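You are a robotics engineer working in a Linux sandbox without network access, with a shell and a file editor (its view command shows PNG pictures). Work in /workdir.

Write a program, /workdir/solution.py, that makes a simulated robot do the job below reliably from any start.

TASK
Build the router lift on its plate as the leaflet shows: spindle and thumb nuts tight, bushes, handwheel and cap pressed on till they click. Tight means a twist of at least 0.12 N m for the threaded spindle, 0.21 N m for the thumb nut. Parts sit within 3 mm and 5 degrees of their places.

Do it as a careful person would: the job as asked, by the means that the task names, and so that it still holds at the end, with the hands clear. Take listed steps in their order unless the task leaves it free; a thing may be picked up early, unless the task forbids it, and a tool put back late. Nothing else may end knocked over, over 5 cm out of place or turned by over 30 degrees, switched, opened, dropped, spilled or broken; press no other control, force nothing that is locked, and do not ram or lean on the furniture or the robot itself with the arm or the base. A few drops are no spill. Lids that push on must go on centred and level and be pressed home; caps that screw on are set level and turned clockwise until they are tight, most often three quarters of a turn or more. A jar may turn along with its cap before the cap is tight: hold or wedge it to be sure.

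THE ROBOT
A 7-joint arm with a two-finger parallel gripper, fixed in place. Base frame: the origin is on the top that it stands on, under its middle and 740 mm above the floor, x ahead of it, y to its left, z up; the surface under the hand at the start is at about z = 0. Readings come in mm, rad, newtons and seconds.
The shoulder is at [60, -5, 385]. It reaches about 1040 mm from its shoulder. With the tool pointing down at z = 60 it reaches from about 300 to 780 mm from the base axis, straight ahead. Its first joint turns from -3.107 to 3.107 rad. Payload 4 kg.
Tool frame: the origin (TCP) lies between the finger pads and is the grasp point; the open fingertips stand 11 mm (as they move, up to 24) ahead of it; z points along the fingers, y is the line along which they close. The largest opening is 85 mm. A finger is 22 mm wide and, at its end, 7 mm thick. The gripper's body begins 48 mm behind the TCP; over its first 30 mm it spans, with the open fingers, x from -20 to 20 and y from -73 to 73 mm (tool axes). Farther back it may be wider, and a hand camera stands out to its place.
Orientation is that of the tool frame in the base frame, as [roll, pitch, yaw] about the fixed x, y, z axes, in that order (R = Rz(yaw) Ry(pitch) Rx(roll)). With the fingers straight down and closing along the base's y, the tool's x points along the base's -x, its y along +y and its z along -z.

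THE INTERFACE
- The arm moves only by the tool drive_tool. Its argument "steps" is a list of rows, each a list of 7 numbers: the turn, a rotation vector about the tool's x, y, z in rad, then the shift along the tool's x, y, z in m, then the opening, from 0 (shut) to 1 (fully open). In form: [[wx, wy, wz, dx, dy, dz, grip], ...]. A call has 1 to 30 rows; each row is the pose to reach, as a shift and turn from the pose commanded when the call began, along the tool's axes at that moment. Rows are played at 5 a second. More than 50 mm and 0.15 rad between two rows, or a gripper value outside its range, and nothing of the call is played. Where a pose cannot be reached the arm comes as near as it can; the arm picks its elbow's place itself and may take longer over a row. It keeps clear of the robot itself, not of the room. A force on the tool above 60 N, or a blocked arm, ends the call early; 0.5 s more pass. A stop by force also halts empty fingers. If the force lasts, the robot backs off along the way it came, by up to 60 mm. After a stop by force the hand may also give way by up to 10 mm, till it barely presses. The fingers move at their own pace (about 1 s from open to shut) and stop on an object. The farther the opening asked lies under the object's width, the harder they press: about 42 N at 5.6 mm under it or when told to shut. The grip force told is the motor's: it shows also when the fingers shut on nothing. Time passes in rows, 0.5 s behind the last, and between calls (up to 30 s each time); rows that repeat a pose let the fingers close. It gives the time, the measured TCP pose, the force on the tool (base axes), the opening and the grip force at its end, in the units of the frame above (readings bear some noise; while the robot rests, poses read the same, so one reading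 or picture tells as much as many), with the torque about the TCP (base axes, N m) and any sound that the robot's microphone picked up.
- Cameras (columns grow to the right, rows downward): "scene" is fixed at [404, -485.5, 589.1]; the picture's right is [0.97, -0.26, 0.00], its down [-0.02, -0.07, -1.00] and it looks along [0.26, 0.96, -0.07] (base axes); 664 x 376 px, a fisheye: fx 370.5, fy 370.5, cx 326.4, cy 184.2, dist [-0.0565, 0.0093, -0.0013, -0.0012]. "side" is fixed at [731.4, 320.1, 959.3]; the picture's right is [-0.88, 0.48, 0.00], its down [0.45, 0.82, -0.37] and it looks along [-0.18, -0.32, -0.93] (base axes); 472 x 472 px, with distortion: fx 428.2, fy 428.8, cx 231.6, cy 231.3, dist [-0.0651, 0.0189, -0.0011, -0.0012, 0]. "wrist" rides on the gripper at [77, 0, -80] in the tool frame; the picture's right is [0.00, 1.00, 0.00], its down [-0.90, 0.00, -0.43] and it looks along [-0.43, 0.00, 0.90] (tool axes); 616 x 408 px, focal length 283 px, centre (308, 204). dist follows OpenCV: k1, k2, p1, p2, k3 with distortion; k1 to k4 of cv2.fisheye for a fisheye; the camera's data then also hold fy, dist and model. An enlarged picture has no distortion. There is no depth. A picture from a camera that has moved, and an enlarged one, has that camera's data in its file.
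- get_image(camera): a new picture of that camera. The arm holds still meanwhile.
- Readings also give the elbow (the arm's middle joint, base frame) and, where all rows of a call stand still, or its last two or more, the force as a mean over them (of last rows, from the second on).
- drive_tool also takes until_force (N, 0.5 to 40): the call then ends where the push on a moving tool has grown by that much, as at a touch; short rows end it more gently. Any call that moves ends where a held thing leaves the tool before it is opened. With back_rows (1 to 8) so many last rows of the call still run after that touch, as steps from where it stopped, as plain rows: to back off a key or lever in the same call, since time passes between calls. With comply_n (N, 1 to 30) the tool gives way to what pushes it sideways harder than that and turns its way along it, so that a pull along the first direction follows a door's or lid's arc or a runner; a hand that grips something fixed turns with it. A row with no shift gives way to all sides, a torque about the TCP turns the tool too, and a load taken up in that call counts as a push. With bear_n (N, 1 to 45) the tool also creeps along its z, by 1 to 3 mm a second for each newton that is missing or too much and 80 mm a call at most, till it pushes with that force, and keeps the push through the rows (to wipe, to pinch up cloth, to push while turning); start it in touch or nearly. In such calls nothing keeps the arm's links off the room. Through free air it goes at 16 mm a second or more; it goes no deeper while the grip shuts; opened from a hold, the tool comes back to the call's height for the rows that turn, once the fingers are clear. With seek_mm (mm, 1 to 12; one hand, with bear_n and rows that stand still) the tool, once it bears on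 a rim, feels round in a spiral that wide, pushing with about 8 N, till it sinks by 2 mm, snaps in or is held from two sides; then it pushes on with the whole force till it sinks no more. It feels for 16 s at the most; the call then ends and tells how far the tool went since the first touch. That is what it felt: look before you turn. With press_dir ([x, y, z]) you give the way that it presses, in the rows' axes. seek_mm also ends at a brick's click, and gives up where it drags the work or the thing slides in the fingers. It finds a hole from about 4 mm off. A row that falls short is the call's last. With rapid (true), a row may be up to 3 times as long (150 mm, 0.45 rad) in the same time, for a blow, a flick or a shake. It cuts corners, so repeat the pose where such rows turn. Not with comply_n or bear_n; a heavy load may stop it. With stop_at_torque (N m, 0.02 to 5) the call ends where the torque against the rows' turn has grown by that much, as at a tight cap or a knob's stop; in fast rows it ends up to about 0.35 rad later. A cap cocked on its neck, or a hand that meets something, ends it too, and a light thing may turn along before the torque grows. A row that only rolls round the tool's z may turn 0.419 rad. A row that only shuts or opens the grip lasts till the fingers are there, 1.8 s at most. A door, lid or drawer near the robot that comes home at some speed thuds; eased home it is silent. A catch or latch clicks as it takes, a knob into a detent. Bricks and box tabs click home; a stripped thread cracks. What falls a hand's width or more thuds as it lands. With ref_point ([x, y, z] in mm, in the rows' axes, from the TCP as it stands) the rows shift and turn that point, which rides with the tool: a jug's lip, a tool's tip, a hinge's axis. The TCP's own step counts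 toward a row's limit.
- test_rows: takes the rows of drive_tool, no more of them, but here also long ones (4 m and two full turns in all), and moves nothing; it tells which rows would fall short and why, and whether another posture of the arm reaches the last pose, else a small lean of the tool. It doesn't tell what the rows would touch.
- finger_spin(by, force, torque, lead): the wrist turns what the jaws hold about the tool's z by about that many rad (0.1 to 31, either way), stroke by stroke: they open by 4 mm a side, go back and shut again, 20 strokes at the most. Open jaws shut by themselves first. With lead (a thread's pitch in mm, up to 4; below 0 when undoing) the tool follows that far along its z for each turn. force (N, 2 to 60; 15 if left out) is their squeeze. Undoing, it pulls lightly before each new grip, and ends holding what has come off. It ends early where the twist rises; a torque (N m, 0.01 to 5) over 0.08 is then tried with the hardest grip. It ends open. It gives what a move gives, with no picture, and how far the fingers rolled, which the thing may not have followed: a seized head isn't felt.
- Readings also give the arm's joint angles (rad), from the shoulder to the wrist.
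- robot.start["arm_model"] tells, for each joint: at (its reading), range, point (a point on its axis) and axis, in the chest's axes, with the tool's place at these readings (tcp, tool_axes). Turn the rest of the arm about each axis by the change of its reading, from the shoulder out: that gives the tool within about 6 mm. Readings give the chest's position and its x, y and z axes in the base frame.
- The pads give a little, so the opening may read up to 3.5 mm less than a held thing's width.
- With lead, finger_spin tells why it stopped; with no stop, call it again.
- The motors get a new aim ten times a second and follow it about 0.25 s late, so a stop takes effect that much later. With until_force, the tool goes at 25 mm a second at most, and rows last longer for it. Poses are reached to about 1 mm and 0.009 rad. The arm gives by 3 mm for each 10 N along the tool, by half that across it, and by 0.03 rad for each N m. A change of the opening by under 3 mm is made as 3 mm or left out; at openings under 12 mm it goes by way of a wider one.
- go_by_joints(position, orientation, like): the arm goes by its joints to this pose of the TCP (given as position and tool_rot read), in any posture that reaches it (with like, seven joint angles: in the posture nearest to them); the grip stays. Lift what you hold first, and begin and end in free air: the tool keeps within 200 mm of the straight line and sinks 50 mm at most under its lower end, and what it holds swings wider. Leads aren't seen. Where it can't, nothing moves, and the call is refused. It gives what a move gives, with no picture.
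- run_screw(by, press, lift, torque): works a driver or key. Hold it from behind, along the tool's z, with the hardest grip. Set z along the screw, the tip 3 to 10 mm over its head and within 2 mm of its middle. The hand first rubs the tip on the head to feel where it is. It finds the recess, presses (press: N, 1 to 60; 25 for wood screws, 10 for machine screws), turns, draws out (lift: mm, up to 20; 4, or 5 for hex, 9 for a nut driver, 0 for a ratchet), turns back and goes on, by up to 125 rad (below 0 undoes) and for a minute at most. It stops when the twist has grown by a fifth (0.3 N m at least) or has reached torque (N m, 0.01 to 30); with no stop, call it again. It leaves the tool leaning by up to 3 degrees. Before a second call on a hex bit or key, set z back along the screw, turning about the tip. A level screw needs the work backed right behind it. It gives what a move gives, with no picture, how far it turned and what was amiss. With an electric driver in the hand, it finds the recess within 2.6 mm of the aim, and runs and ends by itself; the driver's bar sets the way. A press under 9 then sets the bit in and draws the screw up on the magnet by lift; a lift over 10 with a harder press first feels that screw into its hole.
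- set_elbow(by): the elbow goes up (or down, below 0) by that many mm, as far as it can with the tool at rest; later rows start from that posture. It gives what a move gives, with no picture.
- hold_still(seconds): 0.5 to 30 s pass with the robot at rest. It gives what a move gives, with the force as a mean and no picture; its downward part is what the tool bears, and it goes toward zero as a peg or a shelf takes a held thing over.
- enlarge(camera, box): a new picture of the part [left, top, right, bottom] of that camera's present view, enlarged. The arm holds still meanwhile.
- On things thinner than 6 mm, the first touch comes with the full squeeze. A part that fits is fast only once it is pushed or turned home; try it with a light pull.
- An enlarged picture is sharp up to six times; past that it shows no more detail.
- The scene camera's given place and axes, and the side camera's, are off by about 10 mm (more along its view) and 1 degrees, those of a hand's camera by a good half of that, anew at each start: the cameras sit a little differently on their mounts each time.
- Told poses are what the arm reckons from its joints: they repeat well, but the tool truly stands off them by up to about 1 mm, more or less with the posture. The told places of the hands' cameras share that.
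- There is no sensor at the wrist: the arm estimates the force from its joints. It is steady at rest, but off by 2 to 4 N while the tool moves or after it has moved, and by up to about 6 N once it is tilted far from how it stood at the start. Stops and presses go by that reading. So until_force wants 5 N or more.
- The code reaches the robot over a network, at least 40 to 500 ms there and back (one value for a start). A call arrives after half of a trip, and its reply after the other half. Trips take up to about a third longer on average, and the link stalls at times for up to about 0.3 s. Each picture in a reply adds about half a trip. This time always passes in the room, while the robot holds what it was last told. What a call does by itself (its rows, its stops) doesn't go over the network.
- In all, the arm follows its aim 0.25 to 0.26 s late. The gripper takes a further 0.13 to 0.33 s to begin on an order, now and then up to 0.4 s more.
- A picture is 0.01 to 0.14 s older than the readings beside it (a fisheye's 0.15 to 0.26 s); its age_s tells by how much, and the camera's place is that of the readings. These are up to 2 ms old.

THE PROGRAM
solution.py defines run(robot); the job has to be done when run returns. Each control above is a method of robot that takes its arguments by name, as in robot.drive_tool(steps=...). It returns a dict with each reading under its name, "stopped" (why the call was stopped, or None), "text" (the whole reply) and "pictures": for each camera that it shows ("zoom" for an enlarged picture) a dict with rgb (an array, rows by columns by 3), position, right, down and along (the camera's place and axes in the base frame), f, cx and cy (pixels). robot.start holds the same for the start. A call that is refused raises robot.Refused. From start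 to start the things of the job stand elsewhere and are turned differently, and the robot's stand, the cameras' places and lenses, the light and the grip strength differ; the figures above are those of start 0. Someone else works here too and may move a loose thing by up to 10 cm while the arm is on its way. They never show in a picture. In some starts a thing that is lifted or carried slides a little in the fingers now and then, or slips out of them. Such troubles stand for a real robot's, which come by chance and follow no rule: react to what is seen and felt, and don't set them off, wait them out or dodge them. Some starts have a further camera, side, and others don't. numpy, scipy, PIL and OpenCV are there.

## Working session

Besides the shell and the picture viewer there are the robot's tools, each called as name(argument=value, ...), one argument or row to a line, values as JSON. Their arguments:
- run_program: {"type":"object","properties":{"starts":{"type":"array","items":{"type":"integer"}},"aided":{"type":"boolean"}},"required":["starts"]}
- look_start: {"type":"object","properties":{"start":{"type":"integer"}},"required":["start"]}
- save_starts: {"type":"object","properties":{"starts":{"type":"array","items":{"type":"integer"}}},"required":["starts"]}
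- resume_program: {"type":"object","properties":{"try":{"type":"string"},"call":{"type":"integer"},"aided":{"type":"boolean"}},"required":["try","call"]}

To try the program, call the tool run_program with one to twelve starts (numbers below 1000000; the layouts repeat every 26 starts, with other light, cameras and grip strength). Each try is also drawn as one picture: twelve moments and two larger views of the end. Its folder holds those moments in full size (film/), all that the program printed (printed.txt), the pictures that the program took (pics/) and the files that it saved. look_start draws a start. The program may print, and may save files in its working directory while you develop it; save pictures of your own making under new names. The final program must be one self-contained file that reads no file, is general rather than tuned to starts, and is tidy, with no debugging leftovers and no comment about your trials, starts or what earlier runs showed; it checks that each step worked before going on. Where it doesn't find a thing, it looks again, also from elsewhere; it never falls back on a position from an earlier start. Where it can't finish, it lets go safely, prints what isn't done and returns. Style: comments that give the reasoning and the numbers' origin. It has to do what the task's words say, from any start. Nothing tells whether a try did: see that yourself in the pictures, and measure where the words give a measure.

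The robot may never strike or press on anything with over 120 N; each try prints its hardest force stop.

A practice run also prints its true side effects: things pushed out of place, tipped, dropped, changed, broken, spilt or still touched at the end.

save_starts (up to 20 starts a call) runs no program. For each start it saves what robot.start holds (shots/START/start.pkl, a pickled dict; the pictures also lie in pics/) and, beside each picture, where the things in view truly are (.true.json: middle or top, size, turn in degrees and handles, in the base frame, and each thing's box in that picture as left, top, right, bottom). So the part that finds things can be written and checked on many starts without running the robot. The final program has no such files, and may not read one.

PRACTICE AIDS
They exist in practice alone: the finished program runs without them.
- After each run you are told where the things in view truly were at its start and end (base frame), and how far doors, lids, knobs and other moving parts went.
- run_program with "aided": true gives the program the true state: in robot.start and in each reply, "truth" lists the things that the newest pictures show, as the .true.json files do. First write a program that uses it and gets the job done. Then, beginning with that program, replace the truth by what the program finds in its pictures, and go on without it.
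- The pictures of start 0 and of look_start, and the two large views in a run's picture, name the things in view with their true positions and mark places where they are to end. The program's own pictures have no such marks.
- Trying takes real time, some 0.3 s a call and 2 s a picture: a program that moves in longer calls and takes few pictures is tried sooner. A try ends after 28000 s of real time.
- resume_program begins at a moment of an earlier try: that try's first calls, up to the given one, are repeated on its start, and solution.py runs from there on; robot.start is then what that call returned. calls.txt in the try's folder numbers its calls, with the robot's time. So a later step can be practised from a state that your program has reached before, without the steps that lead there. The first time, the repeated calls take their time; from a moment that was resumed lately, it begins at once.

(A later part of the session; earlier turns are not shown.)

View /workdir/tmp/m.png

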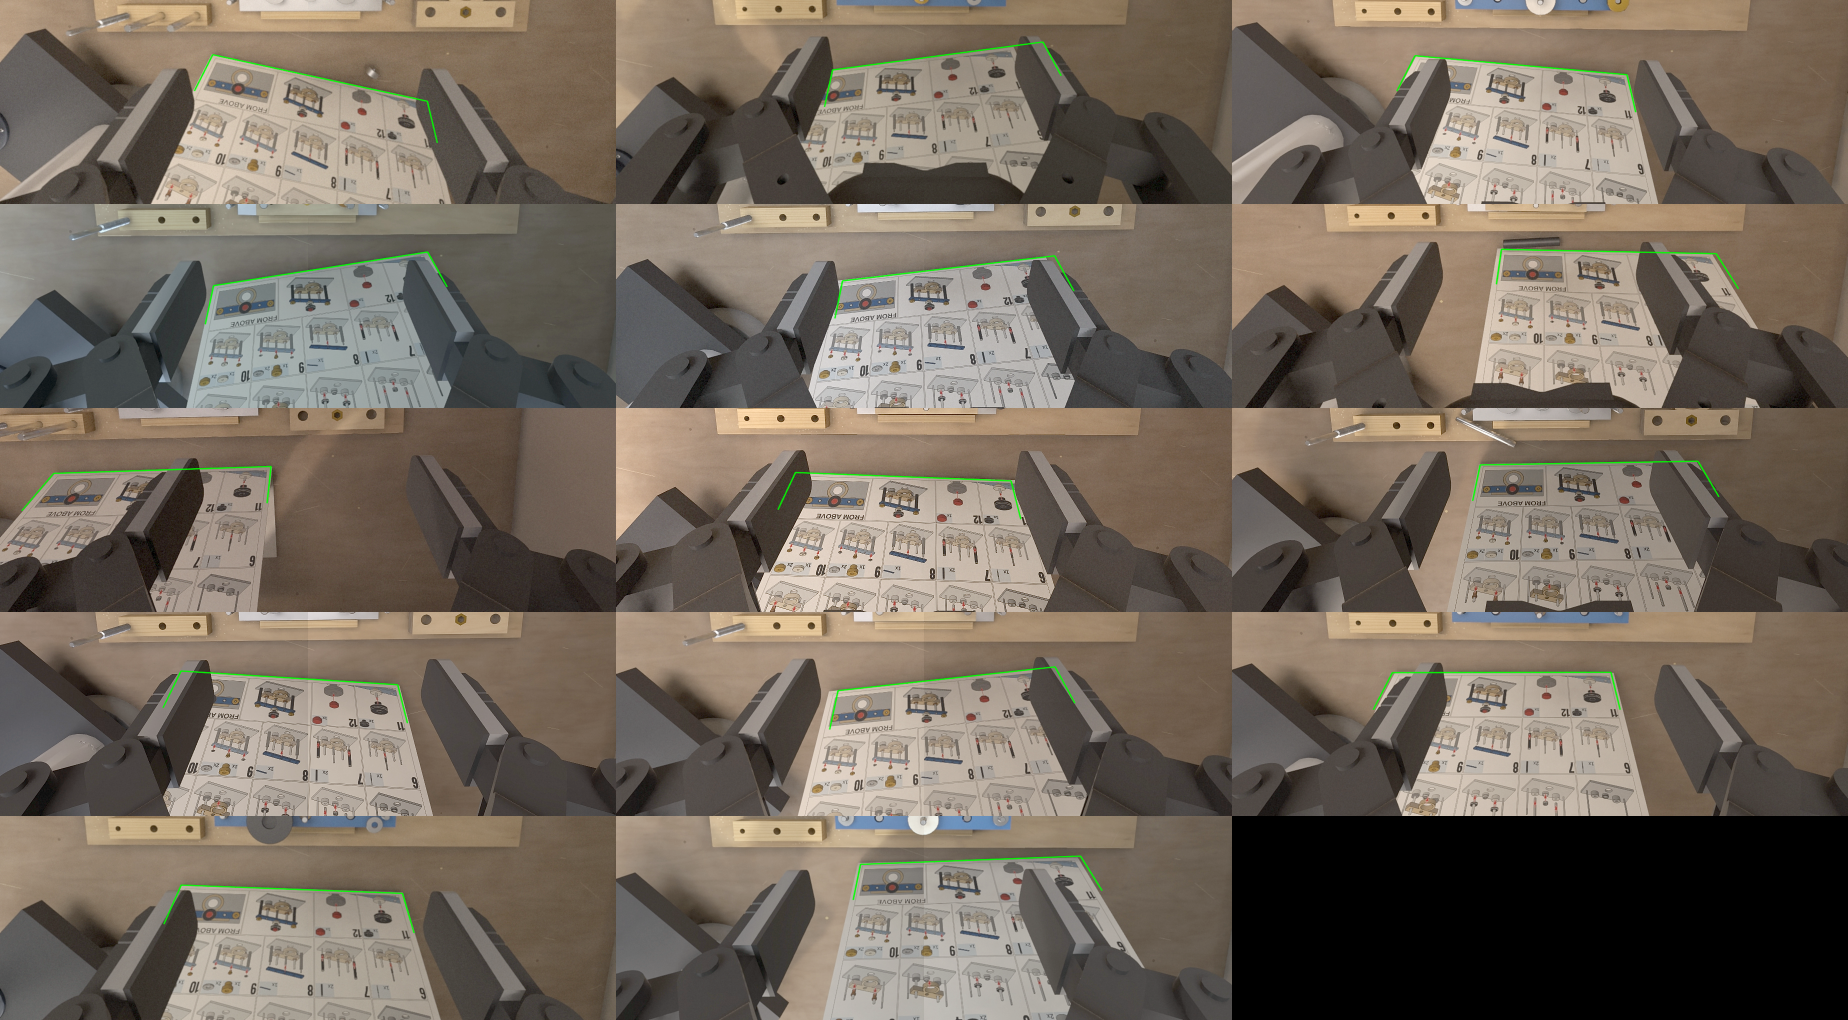

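```bash
cd /workdir/dev; ls -la; wc -l p*.py; cat mk.sh mk11.sh; cat pl1.txt
```

```text
total 404
drwxr-xr-x 3 agent agent  4096 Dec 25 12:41 .
drwxr-xr-x 9 agent agent  4096 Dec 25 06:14 ..
-rw-r--r-- 1 agent agent  1706 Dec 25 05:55 c0.py
-rw-r--r-- 1 agent agent  1781 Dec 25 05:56 c1.py
-rw-r--r-- 1 agent agent   667 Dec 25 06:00 c2.py
-rw-r--r-- 1 agent agent  1797 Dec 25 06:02 c3.py
-rw-r--r-- 1 agent agent   434 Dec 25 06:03 c4.py
-rw-r--r-- 1 agent agent   679 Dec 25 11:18 c5.py
-rw-r--r-- 1 agent agent   749 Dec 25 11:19 c6.py
-rw-r--r-- 1 agent agent  2637 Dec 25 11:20 c7.py
-rw-r--r-- 1 agent agent  2578 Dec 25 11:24 c8.py
-rw-r--r-- 1 agent agent   264 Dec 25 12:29 d1.py
-rw-r--r-- 1 agent agent  1258 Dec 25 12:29 d2.py
-rw-r--r-- 1 agent agent   743 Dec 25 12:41 d3.py
-rw-r--r-- 1 agent agent  2530 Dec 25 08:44 dbg.py
-rw-r--r-- 1 agent agent   846 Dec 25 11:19 ds.py
-rw-r--r-- 1 agent agent  1398 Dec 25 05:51 e1.py
-rw-r--r-- 1 agent agent  1949 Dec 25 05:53 e2.py
-rw-r--r-- 1 agent agent  2174 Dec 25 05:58 e3.py
-rw-r--r-- 1 agent agent   167 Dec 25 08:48 ed.py
-rw-r--r-- 1 agent agent  2562 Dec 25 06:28 g1.py
-rw-r--r-- 1 agent agent   403 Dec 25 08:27 g2.py
-rw-r--r-- 1 agent agent   872 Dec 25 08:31 g3.py
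-rw-r--r-- 1 agent agent   343 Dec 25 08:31 g4.py
-rw-r--r-- 1 agent agent   661 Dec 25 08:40 g5.py
-rw-r--r-- 1 agent agent   672 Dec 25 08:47 g6.py
-rw-r--r-- 1 agent agent   633 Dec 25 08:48 g7.py
-rw-r--r-- 1 agent agent  1313 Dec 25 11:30 g8.py
-rw-r--r-- 1 agent agent   962 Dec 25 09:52 h1.py
-rwxr-xr-x 1 agent agent   284 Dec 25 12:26 lg.sh
-rw-r--r-- 1 agent agent  2209 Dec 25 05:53 lib0.py
-rw-r--r-- 1 agent agent   184 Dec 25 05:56 m0.npy
-rwxr-xr-x 1 agent agent   116 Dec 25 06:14 mk.sh
-rwxr-xr-x 1 agent agent   257 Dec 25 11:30 mk11.sh
-rw-r--r-- 1 agent agent   760 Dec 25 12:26 mont.py
-rw-r--r-- 1 agent agent  3190 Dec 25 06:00 off.py
-rw-r--r-- 1 agent agent  1334 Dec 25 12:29 ol.py
drwxr-xr-x 2 agent agent  4096 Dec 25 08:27 old1
-rw-r--r-- 1 agent agent 11036 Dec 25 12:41 p1_base.py
-rw-r--r-- 1 agent agent 15721 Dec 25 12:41 p2_vision.py
-rw-r--r-- 1 agent agent  4098 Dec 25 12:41 p3_plate.py
-rw-r--r-- 1 agent agent  6669 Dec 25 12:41 p4_parts.py
-rw-r--r-- 1 agent agent 14975 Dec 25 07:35 p5_job.old
-rw-r--r-- 1 agent agent 46179 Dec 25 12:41 p5_job.py
-rw-r--r-- 1 agent agent   567 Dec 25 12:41 p6_run.py
-rw-r--r-- 1 agent agent   361 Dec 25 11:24 par.sh
-rw-r--r-- 1 agent agent   414 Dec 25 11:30 pl1.txt
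-rw-r--r-- 1 agent agent   852 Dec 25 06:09 r1.py
-rw-r--r-- 1 agent agent   321 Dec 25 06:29 s1.py
-rw-r--r-- 1 agent agent  1126 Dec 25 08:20 show.py
-rw-r--r-- 1 agent agent  1628 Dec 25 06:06 t1.py
-rw-r--r-- 1 agent agent  3815 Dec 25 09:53 t10.py
-rw-r--r-- 1 agent agent  3319 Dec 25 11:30 t11.py
-rw-r--r-- 1 agent agent  3663 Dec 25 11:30 t11b.py
-rw-r--r-- 1 agent agent  2143 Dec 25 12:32 t12.py
-rw-r--r-- 1 agent agent  1852 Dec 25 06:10 t2.py
-rw-r--r-- 1 agent agent   688 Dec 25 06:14 t3.py
-rw-r--r-- 1 agent agent  1941 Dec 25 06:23 t4.py
-rw-r--r-- 1 agent agent  1143 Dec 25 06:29 t5.py
-rw-r--r-- 1 agent agent  1320 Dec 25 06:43 t6.py
-rw-r--r-- 1 agent agent  1397 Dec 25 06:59 t7.py
-rw-r--r-- 1 agent agent   883 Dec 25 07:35 t8.py
-rw-r--r-- 1 agent agent  1470 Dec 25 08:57 t9.py
-rw-r--r-- 1 agent agent  4606 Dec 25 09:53 x1.py
-rw-r--r-- 1 agent agent  3603 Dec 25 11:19 x2.py
-rw-r--r-- 1 agent agent 18129 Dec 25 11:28 x3.py
-rw-r--r-- 1 agent agent   822 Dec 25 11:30 x4.py
-rw-r--r-- 1 agent agent 30313 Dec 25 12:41 x5.py
  263 p1_base.py
  306 p2_vision.py
   77 p3_plate.py
  118 p4_parts.py
  824 p5_job.py
   16 p6_run.py
 1604 total
#!/bin/bash
cd /workdir/dev; cat p[0-9]_*.py dbg.py $1 > ../solution.py; python3 -m py_compile ../solution.py; date
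#!/bin/bash
cd /workdir/dev; python3 - "$1" <<'PY'
import sys
s=open('t11.py').read().replace("exec(open('/workdir/dev/plan.py').read()) if False else None\n","").replace('__PLANS__',open(sys.argv[1]).read())
open('t11b.py','w').write(s)
PY
./mk.sh t11b.py
{26:dict(carry=(0,3,12,16,19),lift=(6,18)),
 27:dict(carry=(4,6,13,17,18),lift=(0,15)),
 28:dict(),
 29:dict(),
 30:dict(carry=(7,14,15),lift=(1,3,9,16)),
 31:dict(carry=(1,12,16),lift=(8,13,19),moved=(4,)),
 32:dict(carry=(9,15,19),lift=(4,5,11),moved=(12,)),
 34:dict(carry=(8,13,18),lift=(7,17),moved=(0,16)),
 35:dict(carry=(5,11,17),lift=(12,),moved=(6,19)),
 36:dict(carry=(2,10,14),lift=(18,),moved=(15,))}
```

```bash
cd /workdir/dev; cat p1_base.py
```

```text
"""Builds the router lift on its plate, step by step as the leaflet shows."""
import re
from collections import namedtuple
from contextlib import suppress
from functools import cache
from itertools import compress, islice, product
from operator import itemgetter

import cv2
import numpy as np
from scipy.optimize import least_squares
from scipy.spatial.transform import Rotation

first = itemgetter(0)
UP = np.array([0.0, 0.0, 1.0])

# ---------------------------------------------------------------- poses (4 x 4, mm and rad)


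def frame(position=(0, 0, 0), turn=(0, 0, 0)):
    """A pose from a position and a rotation vector or matrix."""
    pose = np.eye(4)
    turn = np.asarray(turn, float)
    pose[:3, :3] = turn if turn.ndim == 2 else Rotation.from_rotvec(turn).as_matrix()
    pose[:3, 3] = position
    return pose


def shift(x=0.0, y=0.0, z=0.0):
    return frame((x, y, z))


def spin(angle):
    return frame(turn=(0, 0, angle))


def inverse(pose):
    return frame(-pose[:3, :3].T @ pose[:3, 3], pose[:3, :3].T)


def apply(pose, points):
    return np.asarray(points, float) @ pose[:3, :3].T + pose[:3, 3]


def turn_of(pose):
    return Rotation.from_matrix(pose[:3, :3]).as_rotvec()


def heading(pose):
    """The direction of a pose's x axis, seen from above."""
    return np.arctan2(pose[1, 0], pose[0, 0])


def slant(pose):
    """The angle between a pose's z axis and the vertical."""
    return np.arccos(min(1.0, abs(pose[2, 2])))


def level(angle):
    """The level unit vector with this heading."""
    return np.array([np.cos(angle), np.sin(angle), 0.0])


def wrap(angle):
    return (angle + np.pi) % (2 * np.pi) - np.pi


def between(start, end, share):
    """The pose that lies this share of the straight way from one pose to another."""
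    step = inverse(start) @ end
    return start @ frame(step[:3, 3] * share, turn_of(step) * share)


def tool_down(position, yaw, lean=0.0):
    """Fingers down and the camera towards `yaw`; they lean about their closing line,
    the tips going towards the camera's side for lean > 0."""
    return shift(*position) @ spin(yaw) @ frame(turn=(np.pi, 0, 0)) @ frame(turn=(0, lean, 0))


def lean_of(tool):
    return np.arcsin(tool[2, 0])


def at_height(pose, z):
    return shift(z=z - pose[2, 3]) @ pose


# ---------------------------------------------------------------- the arm

FULL_OPENING = 85.0
# The hand camera in the tool frame, as told: columns right, down, along; pitched by 25.5 degrees.
TOLD_MOUNT = frame((77, 0, -79.5)) @ frame(turn=(0, np.radians(-25.5), 0)) @ spin(np.pi / 2)
SHOULDER = np.array([60.0, 0.0, 385.0])
# From the arm's model: the wrist lies 310 mm behind the TCP. Upper arm and forearm hold it 262 to
# 715 mm from the shoulder while the elbow stays 0.1 rad and more off its limits.
WRIST, UPPER_ARM, FOREARM, NEAREST, FARTHEST = 310.0, 421.0, 314.0, 262.0, 715.0
# At this height of the TCP the hand is well above the leaflet, and the camera sees the whole board.
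HIGH = 430.0


class Trouble(Exception):
    """A step did not work out."""


def fingertip(opening):
    """How far the tips stand ahead of the TCP. They swing on 57 mm links: 11 mm ahead when
    open, 24 mm when shut."""
    return np.sqrt(57.15 ** 2 - (opening / 2 - 5.5) ** 2) - 32.6


def stretch(pose):
    return np.linalg.norm(apply(pose, (0, 0, -WRIST)) - SHOULDER)


def outward(point):
    return np.arctan2(point[1] - SHOULDER[1], point[0] - SHOULDER[0])


def plain_joints(pose):
    """The joint angles for a tool's pose in the plain posture: elbow up, straight over the line
    from shoulder to wrist. There the arm sweeps least of the room."""
    wrist, length = apply(pose, (0, 0, -WRIST)), np.clip(stretch(pose), NEAREST, FARTHEST)
    bend = np.arccos((length ** 2 - UPPER_ARM ** 2 - FOREARM ** 2) / (2 * UPPER_ARM * FOREARM))
    pitch = np.arccos((wrist - SHOULDER)[2] / stretch(pose)) - np.arcsin(np.sin(bend) * FOREARM / length)
    rest = inverse(spin(outward(wrist)) @ frame(turn=(0, pitch + bend, 0))) @ pose @ spin(np.pi)
    twist = wrap(2 * np.arctan2(rest[1, 2], rest[0, 2])) / 2
    nod = np.arctan2(rest[:3, 2] @ level(twist), rest[2, 2])
    roll = heading(inverse(spin(twist) @ frame(turn=(0, nod, 0))) @ rest)
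    return np.array([outward(wrist), pitch, 0, bend, -twist, nod, -roll])


def reachable(pose):
    """Whether the plain posture gets there, 0.1 rad off the ends of the last two joints (2.04, 3.05)."""
    return NEAREST <= stretch(pose) <= FARTHEST and (abs(plain_joints(pose)[5:]) < (1.94, 2.95)).all()


def within_reach(pose):
    """The pose, raised or drawn towards the shoulder as far as need be."""
    while stretch(pose) < NEAREST:
        pose = shift(z=3) @ pose
    while stretch(pose) > FARTHEST:
        pose = shift(*-3 * level(outward(pose[:, 3]))) @ pose
    return pose


def overhead(pose):
    """High above a pose, with the fingers straight down."""
    return within_reach(tool_down((*pose[:2, 3], HIGH), heading(pose)))


class Arm:
    """Moves the tool through absolute poses. drive_tool counts from the pose last commanded,
    which is not told, so that pose is tracked as `aim`."""

    def __init__(self, robot):
        self.robot = robot
        self.opening, self.mount = FULL_OPENING, TOLD_MOUNT
        self.clicked = self.dropped = False
        self.whole_picture = robot.get_image(camera="wrist")["pictures"]["wrist"]
        self.take(robot.start)
        self.aim = self.pose

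    def take(self, reply):
        self.reply = reply
        self.pose = frame(reply["position"], Rotation.from_euler("xyz", reply["tool_rot"]).as_matrix())
        self.width, self.joints = reply["grip_width"], reply["joint angles"]
        self.clicked |= bool(re.search("heard:.*(snap|click)", reply["text"]))
        self.dropped |= "left the tool" in reply["text"]
        return reply

    def call(self, name, **arguments):
        """Any control that moves the arm by itself; the aim is then where the tool stands."""
        try:
            reply = self.take(getattr(self.robot, name)(**arguments))
        except self.robot.Refused as refusal:
            raise Trouble(f"{name} was refused: {refusal}") from None
        self.aim = self.pose
        return reply

    def play(self, poses, **options):
        """Plays poses as rows, 30 to a call. Tells whether a touch that was asked for ended them."""
        grip = float(np.clip(self.opening / FULL_OPENING, 0, 1))
        for begin in range(0, len(poses), 30):
            path = [self.aim] + poses[begin:begin + 30]
            steps = [inverse(self.aim) @ pose for pose in path[1:]]
            rows = [[*turn_of(step).tolist(), *(step[:3, 3] / 1000).tolist(), grip] for step in steps]
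            reply = self.call("drive_tool", steps=rows, **options)
            stopped = reply["stopped"] or ("out of reach" if "out of reach" in reply["text"] else None)
            if not stopped:
                self.aim = path[-1]
            elif "until_force" in options and "force" in stopped:
                # After a touch the commanded pose lies on the rows' line, as far along as the tool got.
                passed = [between(a, b, share) for a, b in zip(path, path[1:]) for share in np.linspace(0, 1, 21)]
                self.aim = min(passed, key=lambda pose: np.linalg.norm(pose[:3, 3] - self.pose[:3, 3]))
                return True
            else:
                raise Trouble(f"the arm stopped: {stopped}")
        return False

    def rows(self, goals, step):
        """Poses along straight lines through the goals, at most `step` mm and 0.12 rad apart.
        The last is repeated, so that the arm comes to rest."""
        poses, last = [], self.aim
        for goal in goals:
            way = inverse(last) @ goal
            count = int(np.ceil(max(np.linalg.norm(way[:3, 3]) / step, np.linalg.norm(turn_of(way)) / 0.12, 1)))
            poses += [between(last, goal, (k + 1) / count) for k in range(count)]
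            last = goal
        return poses + [last]

    def move(self, *goals, step=40.0):
        """A move through free air."""
        self.play(self.rows(goals, step))
        # Readings scatter by 0.3 mm: a difference of that size corrects the tracked aim only by half.
        small = np.linalg.norm(self.aim[:3, 3] - self.pose[:3, 3]) < 1
        self.aim = between(self.aim, self.pose, 0.5 if small else 1)

    def feel(self, goal, step, force=7.0):
        """A move that ends at a touch. Tells whether there was one."""
        return self.play(self.rows([goal], step), until_force=force)

    def seek(self):
        """Bears down on a rim and feels round for the hole."""
        still = [0.0] * 6 + [self.opening / FULL_OPENING]
        self.call("drive_tool", steps=[still] * 2, bear_n=10, seek_mm=4, press_dir=(-self.aim[2, :3]).tolist())

    def set_opening(self, opening):
        self.opening = min(opening, FULL_OPENING)
        self.play([self.aim] * 2)

    def go_plainly(self, goal):
        """Goes by the joints to the plain posture. The way is not straight, so this is for high up."""
        reply = self.call("go_by_joints", position=goal[:3, 3].tolist(), like=plain_joints(goal).tolist(),
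                          orientation=Rotation.from_matrix(goal[:3, :3]).as_euler("xyz").tolist())
        if reply["stopped"]:
            raise Trouble(f"the arm stopped: {reply['stopped']}")

    def survey(self):
        """All that the hand camera sees, twice enlarged and put together from four pictures."""
        height, width = (size // 2 for size in self.whole_picture["rgb"].shape[:2])
        tiles = [self.robot.enlarge(camera="wrist", box=[x, y, x + width, y + height])["pictures"]["zoom"]
                 for y in (0, height) for x in (0, width)]
        upper, lower = (stitched(left["rgb"], right["rgb"], 1) for left, right in (tiles[:2], tiles[2:]))
        return View({**tiles[0], "rgb": stitched(upper, lower, 0)}, self.mount)

    def look(self, points=None, margin=8.0):
        """A picture from the hand camera, enlarged round these points (base frame) if given."""
        if points is None:
            picture = self.robot.get_image(camera="wrist")["pictures"]["wrist"]
        else:
            whole = self.whole_picture
            height, width = whole["rgb"].shape[:2]
            seen = apply(inverse(self.pose @ self.mount), points)
            depth = np.maximum(seen[:, 2:], 20)
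            pixels = seen[:, :2] / depth * whole["f"] + (whole["cx"], whole["cy"])
            low = (pixels - margin * whole["f"] / depth).min(0)
            high = (pixels + margin * whole["f"] / depth).max(0)
            # Past six times an enlargement shows nothing new.
            size = np.array([width, height]) * np.clip(max((high - low) / (width, height)), 1 / 6, 0.99)
            corner = np.clip((low + high - size) / 2, 0, (width, height) - size)
            box = [int(v) for v in (*corner, *(corner + size))]
            picture = self.robot.enlarge(camera="wrist", box=box)["pictures"]["zoom"]
        return View(picture, self.mount)
```

```bash
cd /workdir/dev; sed -n 1,420p p5_job.py
```

```text
# ---------------------------------------------------------------- the leaflet's steps
# kit: where the kit's board keeps the part (plate frame); it is looked for there first.
# x, seat: its place. guide, mouth: what it goes onto or into, and the height of that thing's top.
# rest: the height of its foot when the hand has put it on. What is left is done by its weight,
# by pressing with the fingertips opened so wide (press), or by screwing (thread).

Step = namedtuple("Step", "part kit x seat guide mouth rest press thread", defaults=(None, None))
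# The torque asked for is 1.4 times the least that counts as tight, as the wrist tells it only roughly.
Thread = namedtuple("Thread", "pitch least")

STEPS = [
    Step(BEARING, (-180, -110, 0), 0, 18, CUP, 22, 18.2),
    Step(ROD, (195, 40, 0), -ROD_X, 10, BOSS, 30, 10),
    Step(ROD, (255, 40, 0), ROD_X, 10, BOSS, 30, 10),
    Step(BUFFER, (-250, -110, 0), -ROD_X, 30, ROD, 128, 62),
    Step(BUFFER, (-320, -110, 0), ROD_X, 30, ROD, 128, 62),
    Step(CARRIAGE, (-265, 35, 0), 0, 38, ROD, 128, 38.3),
    Step(BUSH, (-250, -180, 0), -ROD_X, 40, ROD, 128, 43, press=15),
    Step(BUSH, (-320, -180, 0), ROD_X, 40, ROD, 128, 43, press=15),
    Step(SPINDLE, (315, 40, 0), 0, 20, CARRIAGE, 60, 32.3, thread=Thread(3.0, 0.12)),
    Step(TUBE, (195, -30, 0), -STUD_X, 10, STUD, 140, 10),
    Step(TUBE, (255, -30, 0), STUD_X, 10, STUD, 140, 10),
    Step(BRIDGE, (0, -150, 8), 0, 118, STUD, 140, 118.3),
    Step(COLLAR, (-180, -170, 0), 0, 118, SPINDLE, 165, 118.3),
    Step(WASHER, (195, -95, 12), -STUD_X, 128, STUD, 140, 132),
    Step(WASHER, (255, -95, 12), STUD_X, 128, STUD, 140, 132),
    Step(SCALE, (190, -170, 0), 0, 136, SPINDLE, 165, 136.3),
    Step(NUT, (325, -95, 0), -STUD_X, 131, STUD, 140, 138.2, thread=Thread(1.25, 0.21)),
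    Step(NUT, (325, -30, 0), STUD_X, 131, STUD, 140, 138.2, thread=Thread(1.25, 0.21)),
    Step(WHEEL, (265, -170, 0), 0, 145, SPINDLE, 165, 147.5, press=26),
    Step(CAP, (340, -170, 0), 0, 176, WHEEL, 180, 176.7, press=0),
]
# A bare spot on the board, where a part that has fallen over is stood up again.
SPARE = (0, -215, 0)


# ---------------------------------------------------------------- room for the hand

# The board and what is fixed on it, as the outlines of their tops: the plate, the strips round it,
# the bridge's rests, the rods' holder and the pegs.
FITTINGS = [rectangle(-390, 390, -245, 75, 0), rectangle(-125, 125, -100, 35, PLATE_TOP),
            rectangle(-88, 88, -115, 50, 8), rectangle(-140, 140, -80, 15, 8),
            rectangle(-37, -27, -172, -128, 8), rectangle(27, 37, -172, -128, 8), rectangle(177, 333, 22, 58, 25)]
PEGS = {BEARING: (3.5, 10), BUFFER: (5.5, 8), BUSH: (5.8, 20), TUBE: (4, 33), COLLAR: (3.5, 12), WASHER: (7, 12),
        SCALE: (3.5, 8), NUT: (3.5, 10)}
FITTINGS += [circle(*PEGS[step.part], *step.kit[:2]) for step in STEPS if step.part in PEGS]
# The leaflet stands behind the board and leans back by 30 degrees. Its frame is at its foot.
LEAFLET_HALF, LEAFLET_TOP, LEAFLET_SLOPE = 213.0, 295.0, 0.58
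LEAFLET = join([line((-LEAFLET_HALF, 0, 0), (LEAFLET_HALF, 0, 0), 2)]
               + [line((x, 0, 0), (x, 70 * LEAFLET_SLOPE, 70), 2) for x in (-LEAFLET_HALF, LEAFLET_HALF)])
LEAFLET_SLICES = [rectangle(-LEAFLET_HALF, LEAFLET_HALF, z * LEAFLET_SLOPE, 190, z + 5) for z in np.arange(0, LEAFLET_TOP, 5)]
# The most that the tool may lean close over the board: forwards its body comes down on it,
# backwards the camera does. Together they make a quarter turn.
LEAN_FORWARDS, LEAN_BACK = 0.95, -0.63
PAD_HALF = 11.0


def leaflet_in(view, plate):
    """The leaflet's pose in a survey. The board's own edge, which would pass for it, is ruled out."""
    attitudes = [spin(heading(plate) + turn) for turn in np.arange(-0.3, 0.3, 0.006)]
    found = scan(view, LEAFLET, attitudes, apply(plate, (0, 150, -BOARD_Z)), 220, 2.0, 200)
    return max(found, key=lambda one: (apply(inverse(plate), one[1][:3, 3])[1] > 90, one[0]))[1]


class Relief:
    """How high things stand within 320 mm of a point. The hand comes straight down, so whatever
    overhangs counts as solid. Each of the solids is given by points, and is convex from above."""

    CELL, COUNT = 1.25, 512

    def __init__(self, centre, solids):
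        self.corner = centre[:2] - self.CELL * self.COUNT / 2
        self.heights = np.zeros((self.COUNT, self.COUNT), np.float32)
        for points in sorted(solids, key=lambda points: points[:, 2].max()):
            cv2.fillConvexPoly(self.heights, cv2.convexHull(self.cells(points)), points[:, 2].max())
        self.levels = np.unique(self.heights)
        # For each level, how far it is to a higher place; below 0 inside one.
        gaps = [np.subtract(*(cv2.distanceTransform(np.uint8(mask), cv2.DIST_L2, 5) for mask in (free, ~free)))
                for free in (self.heights <= z for z in (-1, *self.levels))]
        self.gaps = (np.clip(gaps, -80, 80) - 0.5).astype(np.float16) * self.CELL

    def cells(self, points):
        return np.round((points[..., :2] - self.corner) / self.CELL).astype(np.int32)

    def floors(self, points):
        """The heights found under these points."""
        column, row = self.cells(points).T
        return np.unique(self.heights[row, column])

    def room(self, balls, way=(0, 0, 0)):
        """The least level gap that these balls (x, y, z, radius) keep, if they are shifted so."""
        centres, radii = balls[:, :3] + way, balls[:, 3]
        column, row = self.cells(centres).clip(0, self.COUNT - 1).T
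        return float((self.gaps[np.searchsorted(self.levels, centres[:, 2] - radii), row, column] - radii).min())


def as_balls(points, radius=0.0):
    return np.c_[points, np.full(len(points), radius)]


@cache
def gripper_points(opening):
    """Points on the outside of fingers, links, body and camera (tool frame), as told and as seen."""
    tip, half = fingertip(opening), opening / 2
    # A finger's sections: z, half its width, and its outside.
    sections = np.array([(-90, 22, 70), (-64, 20, max(half + 31, 66)), (tip - 46, 20, half + 31), (tip - 36, 14, half + 22),
                         (tip - 19, 14, half + 14), (tip - 16, PAD_HALF, half + 8), (tip, PAD_HALF, half + 7)])
    outlines = [circle(43, -80), circle(43, -110), rectangle(45, 105, -25, 25, -62), rectangle(30, 85, -45, 45, -150)]
    for z in np.arange(tip, -90, -5):
        x, y = (np.interp(z, sections[:, 0], column) for column in sections.T[1:])
        outlines += [rectangle(-x, x, side * half * (z > -60), side * y, z) for side in (-1, 1)]
    return join(outlines).points


def arm_balls(tool, opening):
    """The hand at a pose as points, with the wrist and forearm as a chain of balls."""
    azimuth, pitch = plain_joints(tool)[:2]
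    elbow = SHOULDER + UPPER_ARM * (np.sin(pitch) * level(azimuth) + np.cos(pitch) * UP)
    neck, wrist = apply(tool, [(0, 0, -175), (0, 0, -WRIST)])
    chain = np.vstack([np.linspace(neck, wrist, 6), np.linspace(wrist, elbow, 10)])
    return np.vstack([as_balls(apply(tool, gripper_points(opening))), as_balls(chain, 50)])


# ---------------------------------------------------------------- grasps

# opening: how wide the fingers come down; pose: the part's, which way up it is taken to be.
Grasp = namedtuple("Grasp", "worth room tool opening pose")


def leans(best, step=0.05):
    """All leans, the nearest to the best one first."""
    return sorted(np.arange(LEAN_FORWARDS, LEAN_BACK, -step), key=lambda lean: abs(lean - best))


def grasp(part, pose, tilt, floors):
    """The pose in which a tool that is turned as `tilt` has a part's band best on its pads, while
    its tips stay above the floors, which are planes given as (normal, height)."""
    band = apply(pose, [(*part.middle, z) for z in np.linspace(*part.band, 9)])
    x, z = np.meshgrid(np.arange(-12, 12.1, 0.25), np.arange(-12, 20, 0.1))
    tips = band.mean(0) + x[..., None] * tilt[:3, 0] + z[..., None] * tilt[:3, 2]
    on_pad = (band - tips[..., None, :]) @ tilt[:3, :3]
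    # A round part is squeezed out at a pad's side, so it keeps twice as far from there as from its end.
    inset = np.minimum((PAD_HALF - abs(on_pad[..., 0])) / 2, -on_pad[..., 2])
    worth = np.minimum(inset, 5.5).mean(-1) - 0.001 * z
    for normal, height in floors:
        worth -= 100 * np.maximum(height + PAD_HALF * abs(tilt[:3, 0] @ normal) - tips @ normal, 0)
    best = tips.reshape(-1, 3)[worth.argmax()]
    return frame(best - fingertip(part.width) * tilt[:3, 2], tilt[:3, :3])


def tips_height(tool, opening):
    """The height of the fingertips' lowest corner."""
    return apply(tool, (0, 0, fingertip(opening)))[2] - PAD_HALF * abs(tool[2, 0])


def band_floor(part, pose):
    return pose[:3, 2], apply(pose, (0, 0, part.deepest)) @ pose[:3, 2]


def tilt_of(pose):
    return np.arccos(np.clip(pose[2, 2], -1, 1))


def centre_of(part, pose):
    return apply(pose, (*part.middle, part.height / 2))


def flipped(part, pose):
    return pose @ shift(z=part.height) @ frame(turn=(0, np.pi, 0))


def top_of(part, pose):
    """The point over a part's centre that is as high as the part."""
    return np.r_[centre_of(part, pose)[:2], apply(pose, part.hull)[:, 2].max()]


def lowest(part, pose):
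    return apply(pose, part.hull)[:, 2].min()


def candidates(view, part, pixel, floor, span):
    """Poses of a part on a floor, within `span` of what shows at a pixel, as (score, pose), the best first."""
    found, depth = [], min(part.radius, part.height / 2)
    for poses in part.attitudes():
        plane = floor + top_of(part, poses[0])[2] - lowest(part, poses[0]) - depth
        centred = [shift(*(depth * UP - top_of(part, pose))) @ pose for pose in poses]
        if plane < view.camera[2, 3] - 100:      # higher up it would touch the fingers
            found += scan(view, part, centred, view.on_plane(pixel, plane), span, 1.5 if is_long(part) else 1.0, 2)
    return sorted(found, key=first, reverse=True)


def is_long(part):
    return part.radius + part.height > 80


def upright_lean(hold):
    """The tool's lean at which a part stands upright that has this pose in the tool's frame."""
    return np.arctan2(hold[0, 2], -hold[2, 2])


def goes_in(part, lean):
    """Whether a part can be put in at this lean. Low on the lift, leaning back brings the camera
    down on it; but a long part is held high up, and can't be stood on the board to be taken anew."""
    return (LEAN_BACK - 0.15 if part.height > 100 else -0.35) < lean < 0.8


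def setting_down(upright):
    """How a part that stands upright at this lean is best set on the board: its tilt there, in
    whole quarter turns, and the tool's lean. From 0.15 rad off it drops into that attitude by itself."""
    tilt = next(tilt for tilt in np.array([0, 1, -1, 2]) * np.pi / 2
                if LEAN_BACK - 0.15 < wrap(upright + tilt) <= LEAN_FORWARDS)
    return tilt, max(wrap(upright + tilt), LEAN_BACK)


# ---------------------------------------------------------------- the hand: moving and looking


class Hand:
    """Finds, takes and sets down the part of one step after another."""

    def __init__(self, arm, plate):
        self.arm, self.plate = arm, plate
        self.board, self.along = plate[2, 3], heading(plate)
        self.front = self.along - np.pi / 2
        self.hold = None          # the held part's pose in the tool frame

    def begin(self, number):
        """Turns to a step: earlier parts are in their places, later ones in the kit."""
        self.step = STEPS[number]
        self.part, self.place = self.step.part, self.on_plate(self.step.x, 0, self.step.seat)
        self.kit = self.where = self.on_plate(*self.step.kit)
        self.others = [(step.part, self.on_plate(step.x, 0, step.seat)) for step in STEPS[:number]]
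        self.others += [(step.part, self.on_plate(*step.kit)) for step in STEPS[number + 1:]]
        self.others += [(thing, self.on_plate(side * x)) for thing, x in ((CUP, 0), (BOSS, ROD_X), (STUD, STUD_X))
                        for side in (-1, 1)]
        self.lift_top = max(step.seat + step.part.height for step in STEPS[:number + 1])
        self.skyline = self.board + max(SPINDLE.height, self.lift_top)
        self.arm.clicked = self.tight = False
        self.failed = []          # grasps that did not get hold of it
        self.before = self.survey()
        self.leaflet = leaflet_in(self.before, self.plate)
        note("leaflet", self.before, LEAFLET, self.leaflet)

    def relief(self, point):
        solids = [apply(pose, solid) for thing, pose in self.others for solid in thing.solids]
        solids += [apply(self.plate, top.points) for top in FITTINGS]
        return Relief(point, solids + [apply(self.leaflet, top.points) for top in LEAFLET_SLICES])

    def on_plate(self, x=0.0, y=0.0, z=0.0):
        return self.plate @ shift(x, y, z)

    def above(self, pose, hang=26):
        """Over a pose, so high that what hangs so far below the TCP passes over everything."""
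        return within_reach(at_height(pose, max(pose[2, 3], self.skyline + 15 + hang)))

    def travel(self, goal, opening=None):
        """Up over everything, across, and down. The opening changes only once the fingers are up."""
        arm, hang = self.arm, 26
        if self.hold is not None:
            hang = max(hang, *(pose[2, 3] - lowest(self.part, pose @ self.hold) for pose in (arm.aim, goal)))
        start, end = self.above(arm.aim, hang), self.above(goal, hang)
        # The first and last 30 mm go straight, even where the height has to give way to the reach.
        rise, fall = (within_reach(at_height(low, min(low[2, 3] + 30, high[2, 3])))
                      for low, high in ((arm.aim, start), (goal, end)))
        way = [rise, start]
        if opening is not None:
            if start[2, 3] > arm.aim[2, 3] + 10:
                arm.move(*way)
                way = []
            arm.opening = min(opening, FULL_OPENING)
        # Screwing and wide turns swing the elbow out, more and more, till it meets the room;
        # and the last joint can't go all the way round.
        swung = abs(arm.joints - plain_joints(arm.pose)).max() > 0.6
        turn = plain_joints(overhead(goal))[6] - plain_joints(overhead(start))[6]
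        if abs(turn) > 2 or swung and self.hold is None:
            arm.move(*way, overhead(start), step=30)
            arm.go_plainly(overhead(goal))
            start, way = arm.aim, []
        way += [within_reach(between(start, end, k / 4)) for k in (1, 2, 3)]
        arm.move(*way, end, fall, goal, step=40 if self.hold is None else 30)

    def comes_down_on(self, tool):
        """Whether the arm can come down to a pose from above, in one posture."""
        return reachable(tool) and all(reachable(pose) and abs(plain_joints(pose) - plain_joints(tool))[6] < 2
                                       for pose in (self.above(tool), overhead(tool)))

    def lookout(self, x=0.0):
        """The tool's pose from which the camera overlooks the board, its picture's long side along it."""
        tilt = tool_down((0, 0, 0), self.front, 0.3)
        return at_height(shift(*(self.on_plate(x, -55)[:3, 3] - apply(tilt, self.arm.mount[:3, 3]))) @ tilt, HIGH)

    def survey(self, x=0.0):
        self.travel(within_reach(self.lookout(x)), FULL_OPENING)
        return self.arm.survey()

    def look_height(self, point):
        """Near the leaflet, the fingers stay above its top."""
        near_leaflet = apply(inverse(self.plate), point)[1] > 10
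        return LEAFLET_TOP + 35 if near_leaflet else self.skyline + 42

    def go_above(self, point, height=None):
        """Brings the camera over a point. A lean of 0.3 rad shows 100 mm on every side of it."""
        poses = []
        for lean in leans(0.3):
            tilt = tool_down((0, 0, 0), outward(point), lean)
            spot = point - apply(tilt, self.arm.mount[:3, 3])
            poses.append(at_height(shift(*spot) @ tilt, height or self.look_height(point)))
        usable = [pose for pose in poses if reachable(pose) and lean_of(pose) > 0.09]
        self.travel(usable[0] if usable else within_reach(poses[0]), FULL_OPENING)

    def go_beside(self, point, yaw):
        """Brings the camera to the side of a point that `yaw` points to, 33 degrees from overhead."""
        height = self.look_height(point + 150 * level(yaw))
        spot = point + (0.65 * (height + 80 - point[2]) - 77) * level(yaw)
        self.travel(within_reach(tool_down((*spot[:2], height), yaw)), FULL_OPENING)

    def fit_standing(self, view, thing, guess, span, views=()):
        """A thing whose height and tilt are known, within `span` of a guess, as (share, pose)."""
        turn = 0.03 if thing.is_bar else 0
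        axes = shift(*centre_of(thing, guess))
        pose = sweep(view, thing, guess, (span, span, 0, 0, 0, turn), 0.5 if thing.is_bar else 0.3, axes)
        pose = refine([view, *views], thing, pose, (2, 2, 0.3, 0, 0, turn), axes=axes)
        note("sight " + thing.name, view, thing, pose, view.share(thing, pose), (inverse(guess) @ pose)[:3, 3])
        return view.share(thing, pose), pose

    def look_at_top(self, thing, pose, margin):
        points = apply(pose, thing.hull)
        return self.arm.look(points[points[:, 2] > points[:, 2].max() - 40], margin)

    def sight(self, thing, guess, least=0.45):
        """The pose of a thing that stands within 6 mm of a guess, seen from above; else None."""
        self.go_above(apply(guess, (0, 0, thing.height)))
        self.top_view = self.look_at_top(thing, guess, 9)
        share, pose = self.fit_standing(self.top_view, thing, guess, 6)
        return pose if share > least else None

    def sightings(self, count):
        """The ways to find the part in a step's round, the quickest first. Each yields a pose or None."""
        part = self.part
        # A part that slips as it is lifted mostly falls back on its peg, but it may be cocked, so
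        # it has to match well. Every third round skips this, lest a false match repeat itself.
        if count % 3 != 2:
            if self.in_kit(self.where) or tilt_of(self.where) < 0.05:
                yield self.sight(part, self.where, 0.7 if count else 0.45)
            else:
                yield self.best_of([[self.where]], 1.35)
        view = self.survey()
        yield self.search(view, view.changes_since(self.before, self.board), 0.6)
        yield self.sight(part, self.kit)
        # It was moved before this step, or is hidden from here. With no change to go by, both looks
        # must match well: straight edges alone make a lying rod match by 1.25.
        spots = [self.kit @ shift(x, y) for x, y in product((-55, 55), repeat=2)]
        spots += [self.on_plate(x, -30) for x in (-100, 0, 100)]
        for x in (0, -220, 220):
            view = self.survey(x)
            yield self.search(view, [view.project(spot[:3, 3]) for spot in spots], 1.3)

    def floors_at(self, view, pixel):
        """The heights on which a part may lie that shows at a pixel: the table, the board, or
        any level of the lift. None on the leaflet or out of reach."""
        spot = view.on_plane(pixel, 10)
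        along, behind, _ = apply(inverse(self.leaflet), spot)
        if abs(along) < LEAFLET_HALF and behind > 25 or not 170 < np.linalg.norm((spot - SHOULDER)[:2]) < 900:
            return []
        x, y, _ = apply(inverse(self.plate), spot)
        floors = [self.board * (abs(x) < 390 and -245 < y < 75)]
        if abs(x) < 160 and -100 < y < 60:
            floors += list(self.board + np.arange(PLATE_TOP + 10, self.lift_top + 15, 30))
        return floors

    def search(self, view, pixels, least):
        """The part's pose, if it shows near one of these pixels of a survey; else None."""
        pixels = [pixel for pixel in pixels if self.floors_at(view, pixel)][:7]
        found = sorted((one for pixel in pixels for floor in self.floors_at(view, pixel)
                        for one in candidates(view, self.part, pixel, floor, 60)), key=first, reverse=True)
        note("search", view, self.part, found[0][1] if found else None, len(pixels), [score for score, _ in found[:3]])
        guesses, places = [pose for score, pose in found if score > 15 and not self.is_other(pose)], []
        while guesses and len(places) < 3:
            pixels = view.project([centre_of(self.part, guess) for guess in guesses])
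            near = np.linalg.norm(pixels - pixels[0], axis=1) < 25
            places.append(list(compress(guesses, near))[:3])
            guesses = list(compress(guesses, ~near))
        return self.best_of(places, least)

    def best_of(self, places, least):
        """Looks closely at places, each given as guesses of the part's pose, till one matches
        beyond doubt. The best pose, if the shares of its two looks add up to `least`; else None."""
        best = (least, None, None)
        for guesses in places:
            with suppress(Trouble):
                fit = self.inspect(guesses)
                best = best if self.is_other(fit[1]) else max(best, fit, key=first)
            if best[1] is not None and best[0] > (1.35 if is_long(self.part) else 1.1):
                break
        _, pose, self.top_view = best
        return None if pose is None else self.settled(pose)

    def is_other(self, pose):
        """Whether something else is known to be where the part seems to be, such as its twin."""
        return any(np.linalg.norm(top_of(thing, its) - top_of(self.part, pose)) < 5
                   or thing is self.part and np.linalg.norm((its - pose)[:2, 3]) < 10 for thing, its in self.others)

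    def inspect(self, guesses):
        """Two close looks at a place where the part may lie: (their shares, its pose, the look from above)."""
        arm, part, guess = self.arm, self.part, guesses[0]
        centre = centre_of(part, guess)
        self.go_above(centre)
        above = arm.look(apply(guess, part.hull), 20)
        guesses += [pose for _, pose in candidates(above, part, above.project(centre), lowest(part, guess), 20)[:6]]
        # The second look is from the side on which the lift doesn't hide it.
        away = centre - self.on_plate(0, 60)[:3, 3]
        self.go_beside(centre, max(outward(centre) + np.array([-1.4, 1.4]), key=lambda yaw: level(yaw) @ away))
        beside = arm.look(np.vstack([apply(shift(z=z) @ guess, part.hull) for z in (-15, 15)]), 12)
        doubts, fits = (4, 4, 15, 0.15, 0.15, 0.15), []
        for pose in guesses:
            axes = shift(*centre_of(part, pose))
            pose = sweep(above, part, pose, (8, 8, 0, 0, 0, 0.04 * is_long(part)), 0.6, axes)
            pose = refine([above], part, pose, doubts, (1.5, 1, 0.6), axes=axes)
```

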